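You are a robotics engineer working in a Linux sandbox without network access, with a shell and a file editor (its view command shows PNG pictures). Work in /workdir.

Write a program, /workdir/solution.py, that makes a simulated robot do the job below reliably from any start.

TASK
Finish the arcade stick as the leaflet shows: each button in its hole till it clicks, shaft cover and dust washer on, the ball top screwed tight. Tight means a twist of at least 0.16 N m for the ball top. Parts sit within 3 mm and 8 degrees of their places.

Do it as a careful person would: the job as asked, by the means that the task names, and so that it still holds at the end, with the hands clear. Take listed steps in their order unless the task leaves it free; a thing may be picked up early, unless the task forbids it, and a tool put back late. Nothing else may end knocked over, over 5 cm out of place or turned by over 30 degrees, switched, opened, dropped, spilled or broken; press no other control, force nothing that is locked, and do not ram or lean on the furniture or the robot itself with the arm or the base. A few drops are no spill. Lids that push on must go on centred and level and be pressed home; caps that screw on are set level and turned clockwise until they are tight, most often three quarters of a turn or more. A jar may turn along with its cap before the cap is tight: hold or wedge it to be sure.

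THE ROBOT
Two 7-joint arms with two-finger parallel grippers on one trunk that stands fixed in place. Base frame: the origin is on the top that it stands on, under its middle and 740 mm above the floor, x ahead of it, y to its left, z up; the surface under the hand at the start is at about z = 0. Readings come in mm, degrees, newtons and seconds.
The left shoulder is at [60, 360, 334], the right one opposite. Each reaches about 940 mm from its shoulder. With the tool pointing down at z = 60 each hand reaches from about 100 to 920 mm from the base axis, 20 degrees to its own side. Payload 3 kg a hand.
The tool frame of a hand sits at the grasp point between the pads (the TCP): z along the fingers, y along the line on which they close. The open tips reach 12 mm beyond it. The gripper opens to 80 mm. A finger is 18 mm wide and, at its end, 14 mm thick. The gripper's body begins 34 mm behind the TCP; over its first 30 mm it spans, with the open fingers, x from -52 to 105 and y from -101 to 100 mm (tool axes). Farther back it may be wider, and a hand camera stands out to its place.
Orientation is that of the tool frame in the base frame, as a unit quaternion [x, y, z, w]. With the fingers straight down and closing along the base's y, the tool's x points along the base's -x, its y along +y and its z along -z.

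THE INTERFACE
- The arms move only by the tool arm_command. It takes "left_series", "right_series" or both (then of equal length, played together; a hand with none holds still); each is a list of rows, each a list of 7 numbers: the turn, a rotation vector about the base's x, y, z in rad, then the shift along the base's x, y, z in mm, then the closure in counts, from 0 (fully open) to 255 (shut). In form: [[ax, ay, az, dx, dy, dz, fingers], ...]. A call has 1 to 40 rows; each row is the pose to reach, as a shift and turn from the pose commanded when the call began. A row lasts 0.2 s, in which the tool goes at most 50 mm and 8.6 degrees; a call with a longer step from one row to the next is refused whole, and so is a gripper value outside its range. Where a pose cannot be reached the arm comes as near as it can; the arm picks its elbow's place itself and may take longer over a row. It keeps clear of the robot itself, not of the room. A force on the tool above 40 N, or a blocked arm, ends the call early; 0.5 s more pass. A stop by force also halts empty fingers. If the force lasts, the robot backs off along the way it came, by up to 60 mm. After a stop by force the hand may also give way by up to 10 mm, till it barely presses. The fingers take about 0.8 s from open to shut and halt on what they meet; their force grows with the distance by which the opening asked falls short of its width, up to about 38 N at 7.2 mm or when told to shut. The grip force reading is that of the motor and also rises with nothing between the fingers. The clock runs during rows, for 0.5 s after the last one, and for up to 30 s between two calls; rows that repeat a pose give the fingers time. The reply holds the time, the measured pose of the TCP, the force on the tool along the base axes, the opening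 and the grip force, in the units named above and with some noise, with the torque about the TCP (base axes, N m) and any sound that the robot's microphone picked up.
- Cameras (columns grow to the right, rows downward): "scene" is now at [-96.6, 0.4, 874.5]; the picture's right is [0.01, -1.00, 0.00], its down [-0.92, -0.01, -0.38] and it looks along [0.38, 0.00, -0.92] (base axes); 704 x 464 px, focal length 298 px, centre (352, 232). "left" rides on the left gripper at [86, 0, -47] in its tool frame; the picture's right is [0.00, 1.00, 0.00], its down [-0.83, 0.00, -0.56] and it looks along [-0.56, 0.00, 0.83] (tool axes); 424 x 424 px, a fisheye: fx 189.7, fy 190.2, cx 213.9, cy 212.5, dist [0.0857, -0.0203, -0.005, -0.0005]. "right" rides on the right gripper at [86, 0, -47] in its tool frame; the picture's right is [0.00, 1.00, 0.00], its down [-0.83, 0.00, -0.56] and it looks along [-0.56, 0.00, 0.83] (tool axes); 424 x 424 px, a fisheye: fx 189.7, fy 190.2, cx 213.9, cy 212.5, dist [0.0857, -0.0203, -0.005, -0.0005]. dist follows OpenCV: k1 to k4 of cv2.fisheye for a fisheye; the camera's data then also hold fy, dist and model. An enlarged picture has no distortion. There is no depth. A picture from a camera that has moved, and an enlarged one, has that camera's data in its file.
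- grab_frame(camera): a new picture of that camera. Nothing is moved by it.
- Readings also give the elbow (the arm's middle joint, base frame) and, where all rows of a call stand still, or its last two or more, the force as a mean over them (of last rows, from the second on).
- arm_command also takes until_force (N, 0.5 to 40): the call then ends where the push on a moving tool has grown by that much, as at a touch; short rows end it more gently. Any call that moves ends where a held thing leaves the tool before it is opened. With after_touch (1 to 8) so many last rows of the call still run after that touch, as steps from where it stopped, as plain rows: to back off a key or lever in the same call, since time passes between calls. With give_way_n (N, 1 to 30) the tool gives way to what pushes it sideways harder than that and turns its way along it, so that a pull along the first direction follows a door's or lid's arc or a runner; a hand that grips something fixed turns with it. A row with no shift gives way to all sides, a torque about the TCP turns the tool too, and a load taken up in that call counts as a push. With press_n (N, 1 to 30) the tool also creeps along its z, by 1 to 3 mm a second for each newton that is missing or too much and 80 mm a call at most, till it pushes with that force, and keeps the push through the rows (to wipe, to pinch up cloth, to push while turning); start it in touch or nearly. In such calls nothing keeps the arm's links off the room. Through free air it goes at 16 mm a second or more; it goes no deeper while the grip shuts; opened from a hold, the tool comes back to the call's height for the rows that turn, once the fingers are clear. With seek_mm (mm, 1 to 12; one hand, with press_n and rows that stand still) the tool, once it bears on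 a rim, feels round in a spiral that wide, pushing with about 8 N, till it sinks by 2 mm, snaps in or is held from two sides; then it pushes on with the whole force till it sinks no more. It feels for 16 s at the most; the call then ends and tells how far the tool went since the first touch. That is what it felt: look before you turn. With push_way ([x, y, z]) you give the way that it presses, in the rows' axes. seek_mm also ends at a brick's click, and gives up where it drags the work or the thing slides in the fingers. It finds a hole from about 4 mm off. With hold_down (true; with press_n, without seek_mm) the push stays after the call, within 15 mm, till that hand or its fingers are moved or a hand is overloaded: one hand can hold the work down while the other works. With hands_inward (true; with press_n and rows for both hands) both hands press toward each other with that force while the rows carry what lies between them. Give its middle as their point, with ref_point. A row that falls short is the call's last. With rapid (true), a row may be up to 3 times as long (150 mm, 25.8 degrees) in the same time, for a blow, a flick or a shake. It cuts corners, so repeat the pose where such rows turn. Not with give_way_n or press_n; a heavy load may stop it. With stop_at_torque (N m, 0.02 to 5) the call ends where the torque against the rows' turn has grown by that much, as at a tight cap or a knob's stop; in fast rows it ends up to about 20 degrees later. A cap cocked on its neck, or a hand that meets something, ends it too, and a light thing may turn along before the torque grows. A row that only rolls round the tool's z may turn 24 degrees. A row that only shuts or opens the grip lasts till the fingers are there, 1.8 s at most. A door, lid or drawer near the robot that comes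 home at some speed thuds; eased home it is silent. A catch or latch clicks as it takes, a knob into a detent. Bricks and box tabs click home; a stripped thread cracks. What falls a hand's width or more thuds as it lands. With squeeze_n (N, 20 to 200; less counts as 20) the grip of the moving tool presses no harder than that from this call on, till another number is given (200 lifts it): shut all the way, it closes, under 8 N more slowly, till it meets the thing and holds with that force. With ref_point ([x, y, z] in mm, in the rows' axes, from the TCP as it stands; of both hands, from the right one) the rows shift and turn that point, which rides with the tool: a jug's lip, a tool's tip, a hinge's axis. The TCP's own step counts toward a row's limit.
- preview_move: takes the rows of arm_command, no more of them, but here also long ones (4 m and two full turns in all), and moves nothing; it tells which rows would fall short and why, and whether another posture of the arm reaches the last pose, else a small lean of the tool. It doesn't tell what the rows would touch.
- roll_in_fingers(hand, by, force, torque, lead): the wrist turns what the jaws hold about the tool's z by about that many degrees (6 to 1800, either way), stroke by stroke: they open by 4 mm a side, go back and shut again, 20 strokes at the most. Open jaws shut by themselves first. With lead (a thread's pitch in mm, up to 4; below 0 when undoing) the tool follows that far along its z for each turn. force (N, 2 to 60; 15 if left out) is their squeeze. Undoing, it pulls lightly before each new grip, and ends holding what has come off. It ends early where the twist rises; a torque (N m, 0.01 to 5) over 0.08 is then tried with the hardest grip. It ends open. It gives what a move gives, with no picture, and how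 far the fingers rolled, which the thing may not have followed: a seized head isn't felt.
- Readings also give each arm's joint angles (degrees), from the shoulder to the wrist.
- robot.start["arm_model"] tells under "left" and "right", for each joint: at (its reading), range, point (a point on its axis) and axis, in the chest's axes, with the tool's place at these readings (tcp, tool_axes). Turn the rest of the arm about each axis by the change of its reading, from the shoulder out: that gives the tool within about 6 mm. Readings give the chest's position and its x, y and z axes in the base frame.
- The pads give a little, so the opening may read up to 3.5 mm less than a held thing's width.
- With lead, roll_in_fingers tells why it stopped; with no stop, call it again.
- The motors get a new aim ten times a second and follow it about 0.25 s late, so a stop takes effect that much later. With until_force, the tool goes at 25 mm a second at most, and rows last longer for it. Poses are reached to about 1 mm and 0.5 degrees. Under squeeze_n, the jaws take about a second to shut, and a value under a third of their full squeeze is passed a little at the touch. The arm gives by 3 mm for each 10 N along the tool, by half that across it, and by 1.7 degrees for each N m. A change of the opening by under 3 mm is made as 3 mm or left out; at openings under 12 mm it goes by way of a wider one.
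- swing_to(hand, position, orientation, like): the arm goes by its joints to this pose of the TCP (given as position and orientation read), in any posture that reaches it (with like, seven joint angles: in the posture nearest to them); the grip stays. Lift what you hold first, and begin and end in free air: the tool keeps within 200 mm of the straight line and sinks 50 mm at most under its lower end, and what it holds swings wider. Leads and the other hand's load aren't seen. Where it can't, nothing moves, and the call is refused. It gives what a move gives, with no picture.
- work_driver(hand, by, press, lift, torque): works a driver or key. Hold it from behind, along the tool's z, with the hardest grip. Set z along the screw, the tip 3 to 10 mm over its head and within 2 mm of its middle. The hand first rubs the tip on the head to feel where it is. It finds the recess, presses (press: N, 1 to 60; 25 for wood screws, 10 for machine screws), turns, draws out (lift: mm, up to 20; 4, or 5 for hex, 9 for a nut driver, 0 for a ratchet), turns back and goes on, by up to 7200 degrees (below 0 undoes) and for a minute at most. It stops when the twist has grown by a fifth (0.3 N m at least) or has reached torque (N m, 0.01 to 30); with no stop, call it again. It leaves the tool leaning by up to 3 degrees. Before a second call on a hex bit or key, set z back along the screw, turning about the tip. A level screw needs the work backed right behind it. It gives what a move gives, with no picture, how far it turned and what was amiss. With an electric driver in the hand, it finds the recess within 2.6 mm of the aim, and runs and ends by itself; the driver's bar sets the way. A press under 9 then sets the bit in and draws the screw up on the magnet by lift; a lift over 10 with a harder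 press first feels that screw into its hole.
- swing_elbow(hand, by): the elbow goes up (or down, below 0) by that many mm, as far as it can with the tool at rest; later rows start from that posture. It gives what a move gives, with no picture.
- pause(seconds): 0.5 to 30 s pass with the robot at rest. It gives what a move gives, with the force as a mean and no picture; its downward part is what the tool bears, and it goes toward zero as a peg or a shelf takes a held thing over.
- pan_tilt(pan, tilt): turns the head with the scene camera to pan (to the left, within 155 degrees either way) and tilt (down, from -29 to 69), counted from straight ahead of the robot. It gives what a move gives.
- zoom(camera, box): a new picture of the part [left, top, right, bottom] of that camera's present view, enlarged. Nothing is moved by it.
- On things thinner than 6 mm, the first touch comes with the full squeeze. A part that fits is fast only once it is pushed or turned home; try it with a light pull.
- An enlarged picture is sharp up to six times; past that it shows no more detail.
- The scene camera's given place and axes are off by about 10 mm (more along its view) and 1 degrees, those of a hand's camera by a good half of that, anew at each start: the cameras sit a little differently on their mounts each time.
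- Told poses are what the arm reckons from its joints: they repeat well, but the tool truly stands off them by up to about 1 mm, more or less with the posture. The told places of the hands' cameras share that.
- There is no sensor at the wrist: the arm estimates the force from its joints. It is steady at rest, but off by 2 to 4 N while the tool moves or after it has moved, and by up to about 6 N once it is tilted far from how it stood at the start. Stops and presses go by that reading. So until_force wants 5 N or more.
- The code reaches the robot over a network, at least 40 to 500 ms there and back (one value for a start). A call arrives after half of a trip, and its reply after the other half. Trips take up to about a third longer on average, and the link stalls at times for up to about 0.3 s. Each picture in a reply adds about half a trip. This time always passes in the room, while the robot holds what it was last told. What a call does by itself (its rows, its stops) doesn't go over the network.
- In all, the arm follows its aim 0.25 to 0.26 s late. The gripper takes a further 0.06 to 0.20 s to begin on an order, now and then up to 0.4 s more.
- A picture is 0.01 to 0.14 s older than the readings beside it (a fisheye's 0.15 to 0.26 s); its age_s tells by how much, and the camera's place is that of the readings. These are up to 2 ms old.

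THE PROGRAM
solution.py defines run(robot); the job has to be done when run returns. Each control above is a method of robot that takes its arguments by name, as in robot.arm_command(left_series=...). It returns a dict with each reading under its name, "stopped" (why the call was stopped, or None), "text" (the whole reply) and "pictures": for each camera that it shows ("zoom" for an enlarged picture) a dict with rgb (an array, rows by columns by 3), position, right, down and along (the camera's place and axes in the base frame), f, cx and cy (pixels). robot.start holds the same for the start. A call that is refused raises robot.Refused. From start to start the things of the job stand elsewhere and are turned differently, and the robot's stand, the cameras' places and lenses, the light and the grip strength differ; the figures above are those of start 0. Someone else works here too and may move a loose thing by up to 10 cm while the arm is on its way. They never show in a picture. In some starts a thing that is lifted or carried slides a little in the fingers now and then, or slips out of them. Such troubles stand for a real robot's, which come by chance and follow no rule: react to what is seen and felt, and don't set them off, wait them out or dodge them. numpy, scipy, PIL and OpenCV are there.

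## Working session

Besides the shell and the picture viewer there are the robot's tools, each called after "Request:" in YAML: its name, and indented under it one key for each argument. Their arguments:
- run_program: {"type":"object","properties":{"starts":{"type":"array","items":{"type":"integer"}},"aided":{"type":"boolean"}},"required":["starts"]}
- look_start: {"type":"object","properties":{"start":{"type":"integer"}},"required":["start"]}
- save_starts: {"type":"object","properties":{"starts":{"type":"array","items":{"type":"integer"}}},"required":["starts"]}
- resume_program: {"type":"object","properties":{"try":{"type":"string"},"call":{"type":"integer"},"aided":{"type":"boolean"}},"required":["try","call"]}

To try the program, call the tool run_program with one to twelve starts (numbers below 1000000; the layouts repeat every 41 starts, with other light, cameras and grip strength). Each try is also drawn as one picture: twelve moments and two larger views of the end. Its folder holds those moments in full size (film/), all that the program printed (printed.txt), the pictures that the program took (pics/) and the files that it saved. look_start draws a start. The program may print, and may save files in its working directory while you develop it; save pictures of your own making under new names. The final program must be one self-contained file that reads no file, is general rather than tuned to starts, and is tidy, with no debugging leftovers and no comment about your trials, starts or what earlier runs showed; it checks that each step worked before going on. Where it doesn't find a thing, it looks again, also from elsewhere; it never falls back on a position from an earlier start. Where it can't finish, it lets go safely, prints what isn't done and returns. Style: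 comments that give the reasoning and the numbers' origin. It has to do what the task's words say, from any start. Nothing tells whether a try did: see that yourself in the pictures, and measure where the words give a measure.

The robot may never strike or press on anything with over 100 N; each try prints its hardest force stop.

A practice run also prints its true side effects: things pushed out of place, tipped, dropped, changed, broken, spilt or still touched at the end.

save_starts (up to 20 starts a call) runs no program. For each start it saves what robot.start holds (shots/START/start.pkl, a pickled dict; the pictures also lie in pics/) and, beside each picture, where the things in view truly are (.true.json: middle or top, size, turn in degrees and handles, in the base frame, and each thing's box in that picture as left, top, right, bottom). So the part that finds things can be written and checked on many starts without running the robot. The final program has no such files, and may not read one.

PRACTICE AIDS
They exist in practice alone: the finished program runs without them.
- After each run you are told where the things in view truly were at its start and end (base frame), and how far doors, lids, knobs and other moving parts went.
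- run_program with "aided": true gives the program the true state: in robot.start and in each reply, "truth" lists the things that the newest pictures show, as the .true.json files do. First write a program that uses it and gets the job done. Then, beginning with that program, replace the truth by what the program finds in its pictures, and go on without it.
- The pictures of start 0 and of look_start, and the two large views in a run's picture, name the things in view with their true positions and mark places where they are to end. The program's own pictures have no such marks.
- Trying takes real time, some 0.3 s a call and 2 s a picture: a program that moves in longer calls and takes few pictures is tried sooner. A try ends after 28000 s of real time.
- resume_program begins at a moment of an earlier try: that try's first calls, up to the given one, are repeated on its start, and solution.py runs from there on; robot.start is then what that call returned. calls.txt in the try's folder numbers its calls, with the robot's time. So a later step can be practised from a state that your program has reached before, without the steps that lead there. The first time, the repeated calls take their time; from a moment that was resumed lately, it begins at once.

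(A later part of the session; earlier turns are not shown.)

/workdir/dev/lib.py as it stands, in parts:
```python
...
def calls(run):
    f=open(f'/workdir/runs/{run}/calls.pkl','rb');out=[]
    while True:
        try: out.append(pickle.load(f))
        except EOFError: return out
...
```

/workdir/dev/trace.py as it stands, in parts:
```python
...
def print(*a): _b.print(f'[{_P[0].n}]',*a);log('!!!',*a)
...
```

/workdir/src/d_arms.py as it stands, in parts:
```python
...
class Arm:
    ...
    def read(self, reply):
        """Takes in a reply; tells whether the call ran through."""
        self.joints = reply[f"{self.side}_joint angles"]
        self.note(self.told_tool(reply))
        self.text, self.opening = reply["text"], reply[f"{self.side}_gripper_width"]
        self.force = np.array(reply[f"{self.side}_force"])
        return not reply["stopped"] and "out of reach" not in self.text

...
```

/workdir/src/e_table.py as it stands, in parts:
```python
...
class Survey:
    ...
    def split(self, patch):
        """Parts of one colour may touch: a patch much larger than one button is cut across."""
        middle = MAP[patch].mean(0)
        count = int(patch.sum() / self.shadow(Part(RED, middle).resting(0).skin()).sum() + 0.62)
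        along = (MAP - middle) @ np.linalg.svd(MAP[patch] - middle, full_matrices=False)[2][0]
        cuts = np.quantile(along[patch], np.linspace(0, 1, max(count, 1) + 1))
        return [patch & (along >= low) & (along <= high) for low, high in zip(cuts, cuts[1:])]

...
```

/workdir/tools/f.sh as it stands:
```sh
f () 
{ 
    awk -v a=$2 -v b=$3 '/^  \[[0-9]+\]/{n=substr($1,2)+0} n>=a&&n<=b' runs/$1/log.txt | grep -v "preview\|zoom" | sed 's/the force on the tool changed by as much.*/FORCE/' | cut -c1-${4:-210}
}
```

Request:
run_program:
  starts: [17,9,19,7,3,2,5,4]
  aided: true

```text
start 17: the program ran to its end; ended at 663 s after 584 calls; force stops 4, the hardest at 40 N; side effects: none; picture: runs/024_start17/film.png
truly, at the start (base frame, mm): arcade stick case middle [270.0, -15.0, 45.0], turned -90.0 degrees; shaft cover middle [361.0, 271.0, 6.0], turned 19.0 degrees; dust washer middle [335.0, 224.0, 23.0], turned -77.0 degrees; large blue button middle [83.0, -165.0, 14.0], turned -116.0 degrees; large yellow button middle [242.0, 215.0, 14.0], turned -164.0 degrees; large red button middle [304.0, -315.0, 14.0], turned -24.0 degrees; large green button middle [414.0, -153.0, 14.0], turned 92.0 degrees; large red button middle [391.0, -213.0, 14.0], turned -100.0 degrees; large blue button middle [376.0, -358.0, 14.0], turned 57.0 degrees; small orange button middle [150.0, -209.0, 14.0], turned 161.0 degrees; ball top middle [414.0, 26.0, 16.0], turned -50.0 degrees; arcade stick leaflet middle [562.0, -10.0, 133.0], turned -90.0 degrees; hard drive middle [358.0, 317.0, 54.0], turned -90.0 degrees; hard drive middle [358.0, 355.0, 54.0], turned -90.0 degrees; hard drive middle [358.0, 393.0, 54.0], turned -90.0 degrees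; peg board middle [361.0, 208.0, 13.0], turned -77.0 degrees
truly, at the end (base frame, mm): arcade stick case middle [270.0, -15.0, 45.0], turned -90.0 degrees; shaft cover middle [361.0, 271.0, 6.0], turned 19.0 degrees; dust washer middle [335.0, 224.0, 23.0], turned -77.0 degrees; large yellow button middle [294.0, -64.0, 47.0], turned -164.0 degrees; large green button middle [243.0, -23.0, 47.0], turned 92.0 degrees; large red button middle [292.0, -101.0, 47.0], turned -86.0 degrees; large blue button middle [253.0, -101.0, 47.0], turned 92.0 degrees; small orange button middle [140.0, -265.0, 14.0], turned 172.0 degrees; ball top middle [414.0, 26.0, 16.0], turned -50.0 degrees
[336] Setback: the orange button is not between the fingers
[344] Setback: a move was stopped
[352] Setback: a move was stopped
[360] Setback: a move was stopped
[368] Setback: a move was stopped
[376] Setback: a move was stopped
[384] Setback: a move was stopped
[392] Setback: a move was stopped
[400] Setback: a move was stopped
[408] Setback: a move was stopped
[416] Setback: a move was stopped
[424] Setback: a move was stopped
[432] Setback: a move was stopped
[440] Setback: a move was stopped
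[448] Setback: a move was stopped
[456] Setback: a move was stopped
[464] Setback: a move was stopped
[472] Setback: a move was stopped
[480] Setback: a move was stopped
[488] Setback: a move was stopped
[496] Setback: a move was stopped
[504] Setback: a move was stopped
[512] Setback: a move was stopped
[520] Setback: a move was stopped
[528] Setback: a move was stopped
[536] Setback: a move was stopped
[544] Setback: a move was stopped
[552] Setback: a move was stopped
[560] Setback: a move was stopped
[568] Setback: a move was stopped
[576] Setback: a move was stopped
[584] Setback: a move was stopped
[584] Not done: orange button, shaft cover, dust washer, ball top

start 9: the program ran to its end; ended at 1834 s after 1231 calls; force stops 3, the hardest at 40 N; side effects: none; picture: runs/024_start9/film.png
truly, at the start (base frame, mm): arcade stick case middle [287.0, 31.0, 45.0], turned 8.0 degrees; shaft cover middle [456.0, 192.0, 14.0], turned -151.0 degrees; dust washer middle [339.0, 243.0, 23.0], turned -87.0 degrees; large blue button middle [240.0, -238.0, 14.0], turned -172.0 degrees; large yellow button middle [182.0, 234.0, 14.0], turned 108.0 degrees; large red button middle [455.0, -335.0, 14.0], turned 158.0 degrees; large green button middle [300.0, -240.0, 14.0], turned 102.0 degrees; large red button middle [366.0, -204.0, 14.0], turned 71.0 degrees; large blue button middle [227.0, -134.0, 14.0], turned -89.0 degrees; small orange button middle [61.0, 81.0, 14.0], turned 122.0 degrees; ball top middle [107.0, 251.0, 16.0], turned 2.0 degrees; hard drive middle [408.0, 355.0, 54.0], turned -90.0 degrees; hard drive middle [408.0, 317.0, 54.0], turned -90.0 degrees; hard drive middle [408.0, 393.0, 54.0], turned -90.0 degrees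; hard drive middle [408.0, 431.0, 54.0], turned -90.0 degrees; antenna middle [334.0, 349.0, 47.0], turned -90.0 degrees
truly, at the end (base frame, mm): arcade stick case middle [287.0, 31.0, 45.0], turned 8.0 degrees; shaft cover middle [211.0, 12.0, 66.0], turned 32.0 degrees; dust washer middle [212.0, 11.0, 53.0], turned -90.0 degrees; large blue button middle [375.0, 26.0, 47.0], turned -171.0 degrees; large yellow button middle [333.0, 61.0, 47.0], turned 105.0 degrees; large red button middle [370.0, 64.0, 47.0], turned 171.0 degrees; large green button middle [299.0, 5.0, 47.0], turned 101.0 degrees; large red button middle [336.0, 22.0, 47.0], turned 71.0 degrees; large blue button middle [298.0, 44.0, 47.0], turned -89.0 degrees; small orange button middle [258.0, 85.0, 47.0], turned 61.0 degrees; ball top middle [107.0, 251.0, 16.0], turned 2.0 degrees; server frame middle [320.0, 635.0, 25.0], turned -90.0 degrees; drive spacer middle [465.0, 635.0, 10.0], turned -90.0 degrees; hard drive middle [408.0, 431.0, 54.0], turned -90.0 degrees; thumb nut middle [334.0, 431.0, 26.0], turned -90.0 degrees; game server leaflet middle [642.0, 633.0, 133.0], turned -87.0 degrees
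[470] Setback: no free way is in reach
[534] Setback: no free way is in reach
[543] Setback: no ball top is at [469. 674.]
[556] Setback: no ball top is at [467. 599.]
[569] Setback: no ball top is at [467. 636.]
[635] Setback: no ball top is at [469. 674.]
[701] Setback: no ball top is at [463. 599.]
[766] Setback: no ball top is at [468. 636.]
[873] Setback: no free way is in reach
[882] Setback: no ball top is at [469. 653.]
[948] Setback: no ball top is at [467. 603.]
[1014] Setback: no ball top is at [464. 671.]
[1026] Setback: a move was stopped
[1091] Setback: no ball top is at [468. 636.]
[1217] Setback: no free way is in reach
[1225] Setback: a move was stopped
[1231] Not done: ball top

start 19: the program ran to its end; ended at 2112 s after 1389 calls; force stops 5, the hardest at 40 N; side effects: none; picture: runs/024_start19/film.png
truly, at the start (base frame, mm): arcade stick case middle [220.0, -13.0, 45.0], turned -102.0 degrees; shaft cover middle [387.0, -143.0, 14.0], turned 104.0 degrees; dust washer middle [265.0, 236.0, 23.0], turned -85.0 degrees; large blue button middle [371.0, -202.0, 14.0], turned 105.0 degrees; large yellow button middle [426.0, 252.0, 14.0], turned -78.0 degrees; large red button middle [204.0, -201.0, 14.0], turned -92.0 degrees; large green button middle [374.0, -282.0, 14.0], turned -176.0 degrees; large red button middle [298.0, -212.0, 14.0], turned -76.0 degrees; large blue button middle [253.0, -321.0, 14.0], turned -124.0 degrees; small orange button middle [389.0, -28.0, 14.0], turned -106.0 degrees; ball top middle [111.0, 240.0, 16.0], turned 132.0 degrees; arcade stick leaflet middle [566.0, -116.0, 133.0], turned -89.0 degrees; hard drive middle [358.0, 317.0, 54.0], turned -90.0 degrees; hard drive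 middle [358.0, 355.0, 54.0], turned -90.0 degrees; hard drive middle [358.0, 393.0, 54.0], turned -90.0 degrees; hard drive middle [358.0, 431.0, 54.0], turned -90.0 degrees
truly, at the end (base frame, mm): arcade stick case middle [221.0, -13.0, 45.0], turned -102.0 degrees; shaft cover middle [229.0, 65.0, 66.0], turned 113.0 degrees; dust washer middle [229.0, 64.0, 53.0], turned -93.0 degrees; large blue button middle [230.0, -28.0, 47.0], turned 88.0 degrees; large yellow button middle [233.0, -66.0, 47.0], turned 15.0 degrees; large red button middle [196.0, -56.0, 47.0], turned -94.0 degrees; large green button middle [192.0, -15.0, 47.0], turned 156.0 degrees; large red button middle [223.0, -102.0, 47.0], turned -76.0 degrees; large blue button middle [185.0, -94.0, 47.0], turned -125.0 degrees; small orange button middle [282.0, -4.0, 47.0], turned -91.0 degrees; ball top middle [111.0, 240.0, 16.0], turned 132.0 degrees; server frame middle [270.0, 635.0, 25.0], turned -90.0 degrees; game server leaflet middle [569.0, 635.0, 133.0], turned -90.0 degrees; drive spacer middle [415.0, 635.0, 10.0], turned -90.0 degrees; hard drive middle [358.0, 431.0, 54.0], turned -90.0 degrees; thumb nut middle [284.0, 431.0, 26.0], turned -90.0 degrees
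[99] Setback: no free way is in reach
[304] Setback: no free way is in reach
[490] Setback: the dust washer is not in its seat
[549] Setback: no free way is in reach
[556] Setback: no ball top is at [408. 604.]
[584] Setback: no free way is in reach
[593] Setback: no ball top is at [409. 670.]
[606] Setback: no ball top is at [408. 632.]
[671] Setback: no ball top is at [409. 670.]
[737] Setback: no ball top is at [408. 642.]
[802] Setback: no ball top is at [415. 599.]
[901] Setback: no free way is in reach
[963] Setback: no ball top is at [409. 670.]
[1028] Setback: no ball top is at [409. 604.]
[1094] Setback: no ball top is at [417. 634.]
[1189] Setback: no free way is in reach
[1251] Setback: no ball top is at [416. 670.]
[1317] Setback: no ball top is at [408. 604.]
[1383] Setback: no ball top is at [408. 628.]
[1389] Not done: ball top

start 7: the program ran to its end; ended at 644 s after 631 calls; force stops 1, the hardest at 40 N; side effects: none; picture: runs/024_start7/film.png
truly, at the start (base frame, mm): arcade stick case middle [320.0, -65.0, 45.0], turned -90.0 degrees; dust washer middle [358.0, 196.0, 23.0], turned -97.0 degrees; large blue button middle [399.0, -291.0, 14.0], turned -168.0 degrees; large yellow button middle [127.0, -108.0, 14.0], turned -166.0 degrees; large red button middle [147.0, -263.0, 14.0], turned 7.0 degrees; large green button middle [234.0, -255.0, 14.0], turned 43.0 degrees; large red button middle [339.0, -295.0, 14.0], turned -46.0 degrees; large blue button middle [466.0, -110.0, 14.0], turned 106.0 degrees; small orange button middle [192.0, -97.0, 14.0], turned -67.0 degrees; ball top middle [141.0, 20.0, 16.0], turned -59.0 degrees; arcade stick leaflet middle [607.0, -46.0, 133.0], turned -92.0 degrees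; hard drive middle [408.0, 267.0, 54.0], turned -90.0 degrees; peg board middle [377.0, 172.0, 13.0], turned -97.0 degrees; hard drive middle [408.0, 305.0, 54.0], turned -90.0 degrees; antenna middle [334.0, 261.0, 47.0], turned -90.0 degrees; hard drive middle [408.0, 343.0, 54.0], turned -90.0 degrees
truly, at the end (base frame, mm): arcade stick case middle [320.0, -65.0, 45.0], turned -90.0 degrees; dust washer middle [358.0, 196.0, 23.0], turned -97.0 degrees; large blue button middle [332.0, -77.0, 47.0], turned -78.0 degrees; large yellow button middle [344.0, -114.0, 47.0], turned 133.0 degrees; large red button middle [147.0, -263.0, 14.0], turned 7.0 degrees; large green button middle [234.0, -255.0, 14.0], turned 43.0 degrees; large red button middle [342.0, -151.0, 47.0], turned -45.0 degrees; large blue button middle [303.0, -151.0, 48.0], turned -57.0 degrees; small orange button middle [192.0, -97.0, 14.0], turned -67.0 degrees; ball top middle [183.0, 89.0, 16.0], turned -59.0 degrees; arcade stick leaflet middle [607.0, -46.0, 133.0], turned -92.0 degrees; peg board middle [377.0, 172.0, 13.0], turned -97.0 degrees; server frame middle [320.0, 585.0, 25.0], turned -90.0 degrees; antenna middle [334.0, 261.0, 47.0], turned -90.0 degrees; drive spacer middle [465.0, 585.0, 10.0], turned -90.0 degrees; game server leaflet middle [618.0, 585.0, 133.0], turned -90.0 degrees
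[62] Setback: no red button is at [142.  19.]
[76] Setback: a move was stopped
[111] Setback: the fingers met something
[127] Setback: no red button is at [184.  88.]
[140] Setback: no red button is at [460. 573.]
[151] Setback: no red button is at [458. 539.]
[290] Setback: a move was stopped
[301] Setback: a move was stopped
[312] Setback: a move was stopped
[323] Setback: a move was stopped
[334] Setback: a move was stopped
[345] Setback: a move was stopped
[356] Setback: a move was stopped
[367] Setback: a move was stopped
[378] Setback: a move was stopped
[389] Setback: a move was stopped
[400] Setback: a move was stopped
[411] Setback: a move was stopped
[422] Setback: a move was stopped
[433] Setback: a move was stopped
[444] Setback: a move was stopped
[455] Setback: a move was stopped
[466] Setback: a move was stopped
[477] Setback: a move was stopped
[488] Setback: a move was stopped
[499] Setback: a move was stopped
[510] Setback: a move was stopped
[521] Setback: a move was stopped
[532] Setback: a move was stopped
[543] Setback: a move was stopped
[554] Setback: a move was stopped
[565] Setback: a move was stopped
[576] Setback: a move was stopped
[587] Setback: a move was stopped
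[598] Setback: a move was stopped
[609] Setback: a move was stopped
[620] Setback: a move was stopped
[631] Setback: a move was stopped
[631] Not done: blue button, red button, green button, orange button, shaft cover, dust washer, ball top

start 3: the program ran to its end; ended at 1028 s after 536 calls; force stops 3, the hardest at 52 N; side effects: none; picture: runs/024_start3/film.png
truly, at the start (base frame, mm): arcade stick case middle [327.0, -107.0, 45.0], turned -86.0 degrees; shaft cover middle [213.0, 149.0, 14.0], turned -160.0 degrees; dust washer middle [320.0, 132.0, 23.0], turned -73.0 degrees; large blue button middle [388.0, -325.0, 14.0], turned 46.0 degrees; large yellow button middle [143.0, 38.0, 14.0], turned 143.0 degrees; large red button middle [81.0, -231.0, 14.0], turned -95.0 degrees; large green button middle [387.0, -409.0, 14.0], turned 6.0 degrees; large red button middle [207.0, -334.0, 14.0], turned 11.0 degrees; large blue button middle [129.0, -87.0, 14.0], turned 98.0 degrees; small orange button middle [156.0, 108.0, 14.0], turned -128.0 degrees; ball top middle [228.0, 203.0, 16.0], turned -152.0 degrees; arcade stick leaflet middle [594.0, -37.0, 133.0], turned -86.0 degrees; hard drive middle [408.0, 267.0, 54.0], turned -90.0 degrees; hard drive middle [408.0, 305.0, 54.0], turned -90.0 degrees; hard drive middle [408.0, 343.0, 54.0], turned -90.0 degrees; antenna middle [334.0, 261.0, 47.0], turned -90.0 degrees
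truly, at the end (base frame, mm): arcade stick case middle [327.0, -107.0, 45.0], turned -86.0 degrees; shaft cover middle [313.0, -30.0, 66.0], turned 21.0 degrees; dust washer middle [312.0, -29.0, 53.0], turned -73.0 degrees; large blue button middle [316.0, -194.0, 47.0], turned 60.0 degrees; large yellow button middle [354.0, -154.0, 47.0], turned 128.0 degrees; large red button middle [315.0, -155.0, 47.0], turned 155.0 degrees; large green button middle [300.0, -117.0, 47.0], turned 52.0 degrees; large red button middle [355.0, -191.0, 47.0], turned 11.0 degrees; large blue button middle [340.0, -118.0, 47.0], turned 174.0 degrees; small orange button middle [383.0, -81.0, 47.0], turned -128.0 degrees; ball top middle [313.0, -30.0, 97.0], turned -89.0 degrees; server frame middle [320.0, 585.0, 25.0], turned -90.0 degrees; drive spacer middle [465.0, 585.0, 10.0], turned -90.0 degrees; game server leaflet middle [618.0, 585.0, 133.0], turned -90.0 degrees; card holder middle [340.0, 847.0, 11.0], turned -90.0 degrees
[89] Setback: a move was stopped
[536] The arcade stick is finished.

start 2: the program ran to its end; ended at 1035 s after 459 calls; force stops 9, the hardest at 41 N; side effects: none; picture: runs/024_start2/film.png
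truly, at the start (base frame, mm): arcade stick case middle [248.0, 31.0, 45.0], turned 172.0 degrees; shaft cover middle [395.0, -159.0, 14.0], turned 178.0 degrees; dust washer middle [366.0, 283.0, 23.0], turned -118.0 degrees; large blue button middle [115.0, -121.0, 14.0], turned -30.0 degrees; large yellow button middle [163.0, 265.0, 14.0], turned -158.0 degrees; large red button middle [410.0, -235.0, 14.0], turned -172.0 degrees; large green button middle [205.0, -270.0, 14.0], turned 71.0 degrees; large red button middle [342.0, -207.0, 14.0], turned -88.0 degrees; large blue button middle [190.0, -154.0, 14.0], turned 165.0 degrees; small orange button middle [463.0, 74.0, 14.0], turned 31.0 degrees; ball top middle [268.0, 225.0, 16.0], turned 109.0 degrees; arcade stick leaflet middle [615.0, 58.0, 133.0], turned -89.0 degrees; hard drive middle [408.0, 367.0, 54.0], turned -90.0 degrees; hard drive middle [408.0, 405.0, 54.0], turned -90.0 degrees; hard drive middle [408.0, 443.0, 54.0], turned -90.0 degrees; hard drive middle [408.0, 481.0, 54.0], turned -90.0 degrees
truly, at the end (base frame, mm): arcade stick case middle [249.0, 31.0, 45.0], turned 172.0 degrees; shaft cover middle [328.0, 28.0, 66.0], turned -166.0 degrees; dust washer middle [328.0, 29.0, 53.0], turned -118.0 degrees; large blue button middle [236.0, 21.0, 47.0], turned -33.0 degrees; large yellow button middle [197.0, 14.0, 47.0], turned -129.0 degrees; large red button middle [161.0, 21.0, 47.0], turned -111.0 degrees; large green button middle [245.0, 59.0, 47.0], turned 25.0 degrees; large red button middle [205.0, 53.0, 47.0], turned -87.0 degrees; large blue button middle [166.0, 60.0, 47.0], turned 160.0 degrees; small orange button middle [263.0, -29.0, 47.0], turned 16.0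 degrees; ball top middle [328.0, 28.0, 97.0], turned 162.0 degrees; server frame middle [320.0, 685.0, 25.0], turned -90.0 degrees; hard drive middle [408.0, 481.0, 54.0], turned -90.0 degrees; thumb nut middle [334.0, 481.0, 26.0], turned -90.0 degrees; drive spacer middle [465.0, 685.0, 10.0], turned -90.0 degrees; hard drive middle [408.0, 443.0, 54.0], turned -90.0 degrees
[459] The arcade stick is finished.

start 5: the program ran to its end; ended at 1001 s after 492 calls; force stops 4, the hardest at 40 N; side effects: none; picture: runs/024_start5/film.png
truly, at the start (base frame, mm): arcade stick case middle [320.0, -65.0, 45.0], turned -90.0 degrees; dust washer middle [343.0, 172.0, 23.0], turned -90.0 degrees; large blue button middle [282.0, -255.0, 14.0], turned -14.0 degrees; large yellow button middle [157.0, 252.0, 14.0], turned -13.0 degrees; large red button middle [387.0, -257.0, 14.0], turned 131.0 degrees; large green button middle [449.0, -54.0, 14.0], turned 108.0 degrees; large red button middle [101.0, -160.0, 14.0], turned 45.0 degrees; large blue button middle [366.0, -334.0, 14.0], turned 149.0 degrees; small orange button middle [204.0, 115.0, 14.0], turned -151.0 degrees; ball top middle [195.0, -155.0, 16.0], turned -78.0 degrees; arcade stick leaflet middle [601.0, -24.0, 133.0], turned -90.0 degrees; hard drive middle [408.0, 267.0, 54.0], turned -90.0 degrees; hard drive middle [408.0, 305.0, 54.0], turned -90.0 degrees; peg board middle [365.0, 150.0, 13.0], turned -90.0 degrees; hard drive middle [408.0, 343.0, 54.0], turned -90.0 degrees; antenna middle [334.0, 261.0, 47.0], turned -90.0 degrees
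truly, at the end (base frame, mm): arcade stick case middle [325.0, -94.0, 45.0], turned -89.0 degrees; shaft cover middle [316.0, -16.0, 66.0], turned -69.0 degrees; dust washer middle [315.0, -17.0, 53.0], turned -90.0 degrees; large blue button middle [309.0, -180.0, 47.0], turned -12.0 degrees; large yellow button middle [349.0, -143.0, 47.0], turned 33.0 degrees; large red button middle [310.0, -141.0, 47.0], turned 131.0 degrees; large green button middle [298.0, -102.0, 47.0], turned 110.0 degrees; large red button middle [348.0, -180.0, 47.0], turned 44.0 degrees; large blue button middle [337.0, -106.0, 47.0], turned -150.0 degrees; small orange button middle [382.0, -71.0, 47.0], turned -148.0 degrees; ball top middle [316.0, -16.0, 97.0], turned 16.0 degrees; server frame middle [320.0, 585.0, 25.0], turned -90.0 degrees; drive spacer middle [465.0, 585.0, 10.0], turned -90.0 degrees; game server leaflet middle [619.0, 585.0, 133.0], turned -90.0 degrees; card holder middle [340.0, 847.0, 11.0], turned -90.0 degrees
[24] Setback: the views of the case disagree
[221] Setback: a move was stopped
[492] The arcade stick is finished.

start 4: the program ran to its end; ended at 1294 s after 718 calls; force stops 4, the hardest at 40 N; side effects: none; picture: runs/024_start4/film.png
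truly, at the start (base frame, mm): arcade stick case middle [171.0, -14.0, 45.0], turned 79.0 degrees; dust washer middle [345.0, 297.0, 23.0], turned -88.0 degrees; large blue button middle [324.0, 131.0, 14.0], turned 76.0 degrees; large yellow button middle [325.0, 50.0, 14.0], turned 10.0 degrees; large red button middle [322.0, -109.0, 14.0], turned 110.0 degrees; large green button middle [135.0, -224.0, 14.0], turned 160.0 degrees; large red button middle [464.0, -148.0, 14.0], turned -22.0 degrees; large blue button middle [318.0, -185.0, 14.0], turned -20.0 degrees; small orange button middle [433.0, 193.0, 14.0], turned 9.0 degrees; ball top middle [426.0, 65.0, 16.0], turned 87.0 degrees; arcade stick leaflet middle [583.0, 116.0, 133.0], turned -91.0 degrees; hard drive middle [408.0, 367.0, 54.0], turned -90.0 degrees; hard drive middle [408.0, 405.0, 54.0], turned -90.0 degrees; hard drive middle [408.0, 443.0, 54.0], turned -90.0 degrees; peg board middle [368.0, 276.0, 13.0], turned -88.0 degrees; hard drive middle [408.0, 481.0, 54.0], turned -90.0 degrees
truly, at the end (base frame, mm): arcade stick case middle [171.0, -14.0, 45.0], turned 79.0 degrees; dust washer middle [345.0, 297.0, 23.0], turned -88.0 degrees; large blue button middle [161.0, 0.0, 47.0], turned 122.0 degrees; large yellow button middle [157.0, 39.0, 47.0], turned -125.0 degrees; large red button middle [194.0, 30.0, 47.0], turned 95.0 degrees; large green button middle [199.0, -11.0, 47.0], turned 70.0 degrees; large red button middle [166.0, 75.0, 47.0], turned 24.0 degrees; large blue button middle [204.0, 67.0, 47.0], turned -21.0 degrees; small orange button middle [447.0, -241.0, 14.0], turned -113.0 degrees; ball top middle [426.0, 65.0, 16.0], turned 87.0 degrees; server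 frame middle [320.0, 685.0, 25.0], turned -90.0 degrees; hard drive middle [408.0, 481.0, 54.0], turned -90.0 degrees; thumb nut middle [334.0, 481.0, 26.0], turned -90.0 degrees; drive spacer middle [465.0, 685.0, 10.0], turned -90.0 degrees; hard drive middle [408.0, 443.0, 54.0], turned -90.0 degrees; large heat sink middle [272.0, 469.0, 35.0], turned -90.0 degrees
[304] Setback: no free way is in reach
[332] Setback: no free way is in reach
[360] Setback: no free way is in reach
[388] Setback: no free way is in reach
[416] Setback: no free way is in reach
[443] Setback: no free way is in reach
[470] Setback: no free way is in reach
[497] Setback: no free way is in reach
[522] Setback: no free way is in reach
[548] Setback: no free way is in reach
[574] Setback: no free way is in reach
[600] Setback: no free way is in reach
[626] Setback: no free way is in reach
[652] Setback: no free way is in reach
[678] Setback: no free way is in reach
[704] Setback: no free way is in reach
[718] Not done: orange button, shaft cover, dust washer, ball top
```

```bash
cd /workdir; . tools/f.sh; f 024_start17 312 346 300 | cut -c1-300; echo ------; f 024_start7 280 302 300
```

```text
  [312] 468.7s arm r 1 {'squeeze_n': 20} at [242.5, -22.8, 99.1] f [0.8, 0.5, -2.3] tz 0.12 w 0.0 
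  [313] 471.1s arm r 9 {'until_force': 8} at [242.0, -23.3, 78.2] f [-0.4, 0.5, 0.1] tz -0.03 w 0.0 
  [314] 473.7s arm r 13 {'until_force': 35} at [242.0, -23.0, 73.0] f [0.2, -1.1, 4.1] tz 0.19 w 0.0 heard: snap | stopped in row 10 (right hand): the force on the tool passed its limit at 40 N (the readings are from after the stop); the commanded pose is now the measured one
  [315] 475.1s arm r 4  at [241.9, -23.1, 80.9] f [-0.2, -0.4, -1.3] tz 0.04 w 0.0 
  [316] 476.8s arm r 5  at [242.3, -23.4, 105.0] f [-0.9, -1.9, -2.7] tz -0.06 w 0.0 
CASE [268.99 -14.95  52.5 ] -89.71 moved [-0.16 -0.06  0.  ] support 0.8
SEATED green button -0.19 off [-0.96 -0.08 -0.4 ] true tilt 0
=== STEP 6 orange button
  [320] 479.4s arm r 6  at [241.6, -22.8, 200.4] f [-0.7, -0.8, -1.7] tz -0.16 w 0.0 
  [321] 481.4s arm r 7  at [421.3, -23.6, 200.0] f [-0.3, -0.5, -1.3] tz 0.02 w 0.0 
  [322] 485.7s arm r 18  at [419.7, -660.2, 399.8] f [1.8, 1.9, -1.1] tz -0.03 w 0.0 
  [323] 487.3s arm r 5  at [329.5, -659.3, 400.5] f [0.8, -0.8, -0.1] tz 0.07 w 0.0 
  [324] 488.5s arm r 3  at [330.7, -660.3, 399.3] f [0.2, -0.9, -0.5] tz 0.07 w 0.0 
SURVEY bal(151,-210) bal(413,26) dus(334,224) sha(356,269) sha(426,477) sha(428,351) board [333.26 224.2   -0.  ]
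LOCATE [ 150.85 -210.39   15.5 ] 1.04 alone 1.0 [0]
CHOOSE left [ 150.8  -210.19   30.22] yaw -75 pitch -6.0 cost 12.0 best 9.9 crowd 0.0 way [399, 399, 135, 135, 90]
  [327] 492.7s arm l 5  at [420.1, 660.0, 399.6] f [1.5, 0.2, 1.3] tz -0.02 w 37.0 
  [328] 498.1s arm l 24  at [419.7, -206.7, 135.4] f [2.8, 0.8, -2.0] tz 0.12 w 37.0 
  [329] 501.0s arm l 9  at [149.2, -206.2, 134.4] f [0.7, 1.7, 0.3] tz 0.0 w 37.0 
  [330] 503.6s arm l 5 {'until_force': 12} at [150.0, -206.9, 90.4] f [0.5, 2.4, 0.7] tz 0.19 w 37.0 
EXAMINE orange button spot off [ 0.85 -1.39  1.5 ] true tilt 0 | found orange button [ 149.91 -209.04   14.08] tilt 0.3 off [-0.09 -0.04  0.08] true tilt 0 [('bal', 7, 0.23), ('bal', 16, 0.23), ('ora', 7, 0.79), ('ora', 16, 0.79)]
CHOOSE left [ 149.82 -208.85   29.8 ] yaw -75 pitch -6.0 cost 4.9 best 3.7 crowd 0.0 way [135, 135, 89]
  [333] 506.9s arm l 3  at [149.5, -205.6, 89.3] f [2.7, 2.1, 0.1] tz 0.22 w 37.0 
  [334] 508.7s arm l 6  at [149.3, -209.0, 55.2] f [1.9, 1.3, 0.0] tz 0.3 w 37.0 
  [335] 511.4s arm l 10 {'until_force': 8} at [149.6, -208.4, 29.9] f [2.1, 2.0, -0.1] tz 0.21 w 37.0 
  [336] 512.6s arm l 1 {'squeeze_n': 200} at [149.6, -208.4, 29.9] f [2.1, 2.0, -0.1] tz 0.19 w 0.0 
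!!! Setback: the orange button is not between the fingers
  [337] 513.4s arm l 1  at [149.6, -208.4, 29.9] f [2.1, 2.0, -0.1] tz 0.21 w 0.0 
  [338] 514.2s arm r 1  at [330.7, -660.3, 399.4] f [0.4, -0.6, -0.7] tz 0.06 w 0.0 
=== STEP 6 orange button
  [342] 516.3s arm l 12  at [150.1, -208.9, 124.5] f [2.6, 0.2, -2.6] tz -0.08 w 0.0 left hand out of reach, approached as far as the arm can: row 4 (row 4: the arm would meet the other arm; short by 29.0 mm and 0.0 degrees)
  [343] 517.2s swi l 0 {'hand': 'left', 'by': 300} at [150.1, -208.9, 124.4] f [2.5, 0.3, -2.6] tz -0.08 w 0.0 left hand out of reach, approached as far as the arm can: row 1
  [344] 518.0s arm l 10  at [150.2, -209.0, 125.4] f [3.7, -1.0, -2.7] tz -0.07 w 0.0 left hand out of reach, approached as far as the arm can: row 1 (row 1: the arm would meet the other arm; short by 13.0 mm and 0.0 degrees)
!!! Setback: a move was stopped
  [345] 518.9s arm l 1  at [150.2, -209.0, 125.3] f [3.7, -1.0, -2.7] tz -0.09 w 0.0 
  [346] 519.7s arm r 1  at [330.7, -660.3, 399.4] f [0.2, -0.8, -0.9] tz 0.06 w 0.0 
=== STEP 6 orange button
------
  [280] 492.4s arm r 5  at [304.7, -152.1, 88.1] f [0.9, -1.0, -0.2] tz 0.12 w 31.7 
  [281] 494.7s arm r 12 {'until_force': 8} at [304.2, -151.4, 80.1] f [0.1, -1.5, 0.2] tz -0.12 w 31.7 stopped in row 8 (right hand): FORCE
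  [282] 496.4s arm r 6 {'until_force': 18} at [304.3, -151.2, 75.7] f [-0.7, -1.0, -0.5] tz 0.05 w 31.7 
  [283] 497.4s arm r 1  at [304.3, -151.2, 75.7] f [-0.2, -1.5, -0.5] tz 0.06 w 41.9 
  [284] 498.9s arm r 5  at [304.6, -151.3, 100.5] f [-1.3, -0.8, -2.1] tz -0.04 w 41.9 
  [285] 500.9s arm r 1 {'squeeze_n': 20} at [304.6, -151.3, 100.3] f [-1.3, -0.8, -2.1] tz -0.04 w 0.0 
  [286] 503.8s arm r 9 {'until_force': 8} at [303.4, -151.7, 81.8] f [-1.3, -0.3, -0.1] tz 0.07 w 0.0 right hand out of reach, approached as far as the arm can: row 8 (row 8: the arm would meet the robot's body; short by 5.0 mm and 1.0 degrees)
  [287] 505.0s arm r 3  at [303.4, -151.7, 81.8] f [-1.2, -0.2, -0.1] tz 0.06 w 0.0 
  [288] 505.8s arm r 5  at [303.4, -151.7, 81.8] f [-1.2, -0.2, -0.1] tz 0.06 w 0.0 right hand out of reach, approached as far as the arm can: row 1 (row 1: the arm would meet the robot's body; short by 4.0 mm and 0.0 degrees)
  [289] 506.6s swi r 0 {'hand': 'right', 'by': 300} at [303.4, -151.7, 81.8] f [-1.2, -0.2, -0.2] tz 0.06 w 0.0 right hand out of reach, approached as far as the arm can: row 1
  [290] 507.4s arm r 5  at [303.4, -151.7, 81.8] f [-1.2, -0.3, -0.2] tz 0.08 w 0.0 right hand out of reach, approached as far as the arm can: row 1 (row 1: the arm would meet the robot's body; short by 4.0 mm and 0.0 degrees)
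!!! Setback: a move was stopped
  [291] 508.1s arm l 1  at [330.4, 659.8, 400.0] f [0.0, -0.2, -0.4] tz 0.04 w 0.0 
  [292] 508.9s arm r 1  at [303.4, -151.7, 81.8] f [-1.2, -0.2, -0.2] tz 0.06 w 0.0 
=== STEP 3 blue button
  [299] 510.2s arm r 10  at [303.4, -151.7, 81.8] f [-1.2, -0.3, -0.1] tz 0.07 w 0.0 right hand out of reach, approached as far as the arm can: row 1 (row 1: the arm would meet the robot's body; short by 16.0 mm and 0.0 degrees)
  [300] 511.0s swi r 0 {'hand': 'right', 'by': 300} at [303.4, -151.7, 81.8] f [-1.2, -0.2, -0.1] tz 0.07 w 0.0 right hand out of reach, approached as far as the arm can: row 1
  [301] 511.8s arm r 10  at [303.4, -151.7, 81.8] f [-1.2, -0.2, -0.2] tz 0.07 w 0.0 right hand out of reach, approached as far as the arm can: row 1 (row 1: the arm would meet the robot's body; short by 16.0 mm and 0.0 degrees)
!!! Setback: a move was stopped
  [302] 512.6s arm l 1  at [330.4, 659.8, 400.0] f [-0.1, -0.1, -0.3] tz 0.05 w 0.0 
```

```bash
cd /workdir; cat > /tmp/a.py <<'E'
exec(open('/workdir/dev/lib.py').read())
import sys
def show(run,ns,side):
    c=calls(run)
    for n in ns:
        name,kw,r=c[n]
        if 'time_s' in r: print(n,name[:5],r[side+'_position'],r[side+'_joint angles'],r[side+'_elbow'],[l[-100:] for l in r['text'].split('\n') if 'reach' in l])
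        elif name=='preview_move': print(n,'preview',r['text'][:330])
show('024_start17',range(326,345),'left')
show('024_start7',range(255,301),'right')
E
python3 /tmp/a.py; grep CHOOSE runs/024_start7/log.txt | tail -4
```

```text
326 preview every row is in reach
327 arm_c [420.1, 660.0, 399.6] [-42.8, -16.1, 2.7, 126.1, 1.0, 70.0, -20.8] [56.0, 350.9, 659.8] []
328 arm_c [419.7, -206.7, 135.4] [23.3, 43.1, 40.4, 97.3, -34.1, 52.4, 2.6] [280.0, 206.9, 522.0] []
329 arm_c [149.2, -206.2, 134.4] [47.3, 23.3, 32.9, 125.8, -25.6, 30.9, 24.2] [155.0, 191.0, 597.0] []
330 arm_c [150.0, -206.9, 90.4] [50.7, 29.0, 28.2, 124.8, -31.1, 26.3, 27.7] [166.9, 168.0, 575.0] []
332 preview every row is in reach
333 arm_c [149.5, -205.6, 89.3] [50.8, 28.9, 28.1, 125.1, -31.3, 26.1, 27.9] [166.9, 168.0, 575.0] []
334 arm_c [149.3, -209.0, 55.2] [54.2, 33.6, 24.2, 123.1, -34.9, 23.2, 31.1] [172.0, 147.9, 555.0] []
335 arm_c [149.6, -208.4, 29.9] [56.1, 37.0, 21.6, 121.7, -37.2, 21.0, 32.4] [175.0, 133.9, 540.0] []
336 arm_c [149.6, -208.4, 29.9] [56.1, 37.0, 21.6, 121.7, -37.2, 21.0, 32.4] [175.0, 133.9, 540.0] []
337 arm_c [149.6, -208.4, 29.9] [56.1, 37.0, 21.6, 121.7, -37.2, 21.0, 32.4] [175.0, 133.9, 540.0] []
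338 arm_c [149.6, -208.4, 29.9] [56.1, 37.0, 21.6, 121.7, -37.2, 21.0, 32.4] [175.0, 133.9, 540.0] []
339 preview left hand would fall short: row 1 (row 1: the arm would meet the other arm; short by 10.0 mm and 0.0 degrees; another posture of the arm reaches the last pose)
340 preview left hand would fall short: row 1 (row 1: the arm would meet the other arm; short by 75.0 mm and 0.0 degrees; another posture of the arm reaches the last pose)
341 preview left hand would fall short: row 1, 2, 3 (row 1: the arm would meet the other arm; short by 176.0 mm and 0.0 degrees; another posture of the arm reaches the last pose)
342 arm_c [150.1, -208.9, 124.5] [48.3, 24.9, 31.6, 125.3, -26.9, 29.6, 24.7] [159.0, 183.8, 591.0] ['ar as the arm can: row 4 (row 4: the arm would meet the other arm; short by 29.0 mm and 0.0 degrees)']
343 swing [150.1, -208.9, 124.4] [48.2, 24.9, 31.7, 125.3, -26.9, 29.7, 24.6] [159.0, 183.8, 591.0] ['left hand out of reach, approached as far as the arm can: row 1']
344 arm_c [150.2, -209.0, 125.4] [48.2, 24.8, 31.8, 125.3, -26.7, 29.8, 24.5] [158.1, 185.1, 592.1] ['ar as the arm can: row 1 (row 1: the arm would meet the other arm; short by 13.0 mm and 0.0 degrees)']
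255 preview every row is in reach
256 arm_c [332.5, -79.0, 199.9] [-75.9, 27.3, 117.7, 154.6, -35.0, 44.2, -3.8] [157.9, -450.0, 632.0] []
257 arm_c [419.6, -78.0, 200.6] [-62.9, 17.7, 99.7, 143.4, -26.4, 42.8, -17.8] [170.0, -396.2, 639.0] []
258 arm_c [419.3, -659.9, 398.9] [-140.1, 45.8, 118.1, 123.5, -39.2, 83.8, 12.2] [-45.9, -544.0, 582.0] []
259 arm_c [330.3, -660.4, 400.6] [-150.6, 60.6, 126.0, 132.4, -45.3, 92.9, 12.8] [-127.0, -542.2, 531.0] []
260 arm_c [330.5, -659.9, 400.2] [-150.4, 60.7, 125.8, 132.3, -44.9, 93.0, 12.8] [-126.1, -542.1, 530.9] []
261 swing [330.0, -659.4, 400.2] [-46.5, -27.9, -1.3, 136.5, -0.7, 71.5, -27.4] [7.0, -307.1, 652.0] []
263 preview every row is in reach
264 arm_c [467.9, -110.9, 200.4] [-31.7, -2.1, 63.7, 142.1, -0.4, 36.7, 47.3] [119.9, -310.0, 651.1] []
265 arm_c [467.3, -111.2, 89.2] [-17.1, 22.1, 43.9, 140.5, -40.9, 26.4, 76.5] [243.2, -356.9, 603.9] []
267 preview every row is in reach
268 arm_c [462.1, -110.8, 89.9] [-18.8, 21.7, 45.0, 142.2, -48.5, 23.7, 68.6] [240.9, -360.1, 606.0] []
269 arm_c [465.7, -110.3, 55.7] [-12.7, 27.5, 37.3, 139.3, -57.0, 21.9, 74.4] [269.9, -355.9, 583.9] []
270 arm_c [466.1, -111.3, 30.4] [-8.5, 31.2, 32.3, 137.1, -62.4, 20.8, 79.2] [287.0, -349.0, 568.0] []
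271 arm_c [466.1, -111.4, 30.2] [-8.5, 31.2, 32.3, 137.1, -62.5, 20.7, 79.2] [287.0, -349.0, 568.0] []
272 arm_c [465.9, -111.6, 55.0] [-12.2, 27.3, 36.5, 139.4, -56.6, 21.4, 74.4] [270.0, -355.0, 585.0] []
273 arm_c [462.8, -111.7, 89.6] [-18.9, 21.9, 45.0, 142.0, -48.6, 24.2, 68.6] [240.9, -359.9, 605.9] []
274 preview every row is in reach
275 arm_c [462.8, -111.7, 100.3] [-21.2, 20.1, 47.6, 142.8, -45.3, 24.2, 65.9] [231.9, -361.3, 612.0] []
276 arm_c [302.6, -151.6, 104.5] [-65.5, 46.1, 88.4, 161.3, -66.9, 50.3, -110.6] [229.8, -534.1, 551.9] []
277 arm_c [302.5, -151.7, 105.3] [-65.7, 46.2, 88.7, 161.3, -66.7, 50.5, -111.1] [230.1, -534.9, 550.9] []
280 arm_c [304.7, -152.1, 88.1] [-62.3, 45.4, 83.3, 161.0, -72.2, 47.4, -108.2] [240.0, -526.9, 549.1] []
281 arm_c [304.2, -151.4, 80.1] [-60.3, 45.2, 80.8, 160.5, -73.7, 46.4, -107.2] [246.9, -522.0, 547.1] []
282 arm_c [304.3, -151.2, 75.7] [-59.2, 44.9, 79.5, 160.4, -75.1, 45.7, -106.3] [249.1, -519.0, 547.0] []
283 arm_c [304.3, -151.2, 75.7] [-59.2, 44.9, 79.5, 160.4, -75.1, 45.7, -106.3] [249.1, -519.0, 547.0] []
284 arm_c [304.6, -151.3, 100.5] [-64.9, 47.1, 87.3, 161.3, -70.9, 50.6, -108.5] [234.0, -537.0, 546.0] []
285 arm_c [304.6, -151.3, 100.3] [-64.9, 47.1, 87.2, 161.3, -70.9, 50.5, -108.5] [234.0, -537.0, 546.0] []
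286 arm_c [303.4, -151.7, 81.8] [-66.8, 77.0, 81.6, 161.5, -92.9, 75.0, -101.3] [256.9, -613.1, 394.0] [" as the arm can: row 8 (row 8: the arm would meet the robot's body; short by 5.0 mm and 1.0 degrees)"]
287 arm_c [303.4, -151.7, 81.8] [-66.8, 77.0, 81.6, 161.5, -92.9, 75.0, -101.3] [256.9, -613.1, 394.0] []
288 arm_c [303.4, -151.7, 81.8] [-66.8, 77.0, 81.6, 161.5, -92.9, 75.0, -101.3] [256.9, -613.1, 394.0] [" as the arm can: row 1 (row 1: the arm would meet the robot's body; short by 4.0 mm and 0.0 degrees)"]
289 swing [303.4, -151.7, 81.8] [-66.8, 77.0, 81.6, 161.5, -92.9, 75.0, -101.3] [256.9, -613.1, 394.0] ['right hand out of reach, approached as far as the arm can: row 1']
290 arm_c [303.4, -151.7, 81.8] [-66.8, 77.0, 81.6, 161.5, -92.9, 75.0, -101.3] [256.9, -613.1, 394.0] [" as the arm can: row 1 (row 1: the arm would meet the robot's body; short by 4.0 mm and 0.0 degrees)"]
291 arm_c [303.4, -151.7, 81.8] [-66.8, 77.0, 81.6, 161.5, -92.9, 75.0, -101.3] [256.9, -613.1, 394.0] []
292 arm_c [303.4, -151.7, 81.8] [-66.8, 77.0, 81.6, 161.5, -92.9, 75.0, -101.3] [256.9, -613.1, 394.0] []
293 preview right hand would fall short: row 1, 2 (row 1: the arm would meet the robot's body; short by 218.0 mm and 0.0 degrees; another posture of the arm reaches the last pose)
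294 preview right hand would fall short: row 1, 2, 3, 4, 5, 6, 7, 8, 9, 10 (row 1: the arm would meet the robot's body; short by 218.0 mm and 0.0 degrees; another posture of the arm reaches the last pose)
295 preview right hand would fall short: row 1, 2 (row 1: the arm would meet the robot's body; short by 118.0 mm and 0.0 degrees; another posture of the arm reaches the last pose)
296 preview right hand would fall short: row 1 (row 1: the arm would meet the robot's body; short by 53.0 mm and 0.0 degrees; another posture of the arm reaches the last pose)
297 preview right hand would fall short: row 1, 2, 3, 4, 5, 6, 7, 8, 9, 10 (row 1: the arm would meet the robot's body; short by 118.0 mm and 0.0 degrees; another posture of the arm reaches the last pose)
298 preview right hand would fall short: row 1, 2, 3, 4, 5, 6, 7, 8, 9, 10 (row 1: the arm would meet the robot's body; short by 53.0 mm and 0.0 degrees; another posture of the arm reaches the last pose)
299 arm_c [303.4, -151.7, 81.8] [-66.8, 77.0, 81.6, 161.5, -92.9, 75.0, -101.3] [256.9, -613.1, 394.0] ["as the arm can: row 1 (row 1: the arm would meet the robot's body; short by 16.0 mm and 0.0 degrees)"]
300 swing [303.4, -151.7, 81.8] [-66.8, 77.0, 81.6, 161.5, -92.9, 75.0, -101.3] [256.9, -613.1, 394.0] ['right hand out of reach, approached as far as the arm can: row 1']
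CHOOSE right [331.89 -76.06  74.3 ] yaw 75 pitch 10.6 cost 4.1 best 2.3 crowd 0.0 way [100, 104, 104]
CHOOSE right [ 469.22 -111.21   30.21] yaw -15 pitch -3.0 cost 19.7 best 5.5 crowd 0.0 way [400, 200, 90]
CHOOSE right [ 465.89 -110.85   30.11] yaw 0 pitch -6.0 cost 14.9 best 2.4 crowd 0.0 way [135, 135, 89]
CHOOSE right [ 302.97 -151.96   74.95] yaw 195 pitch -5.8 cost 21.1 best 21.1 crowd 0.0 way [100, 104, 104]
```

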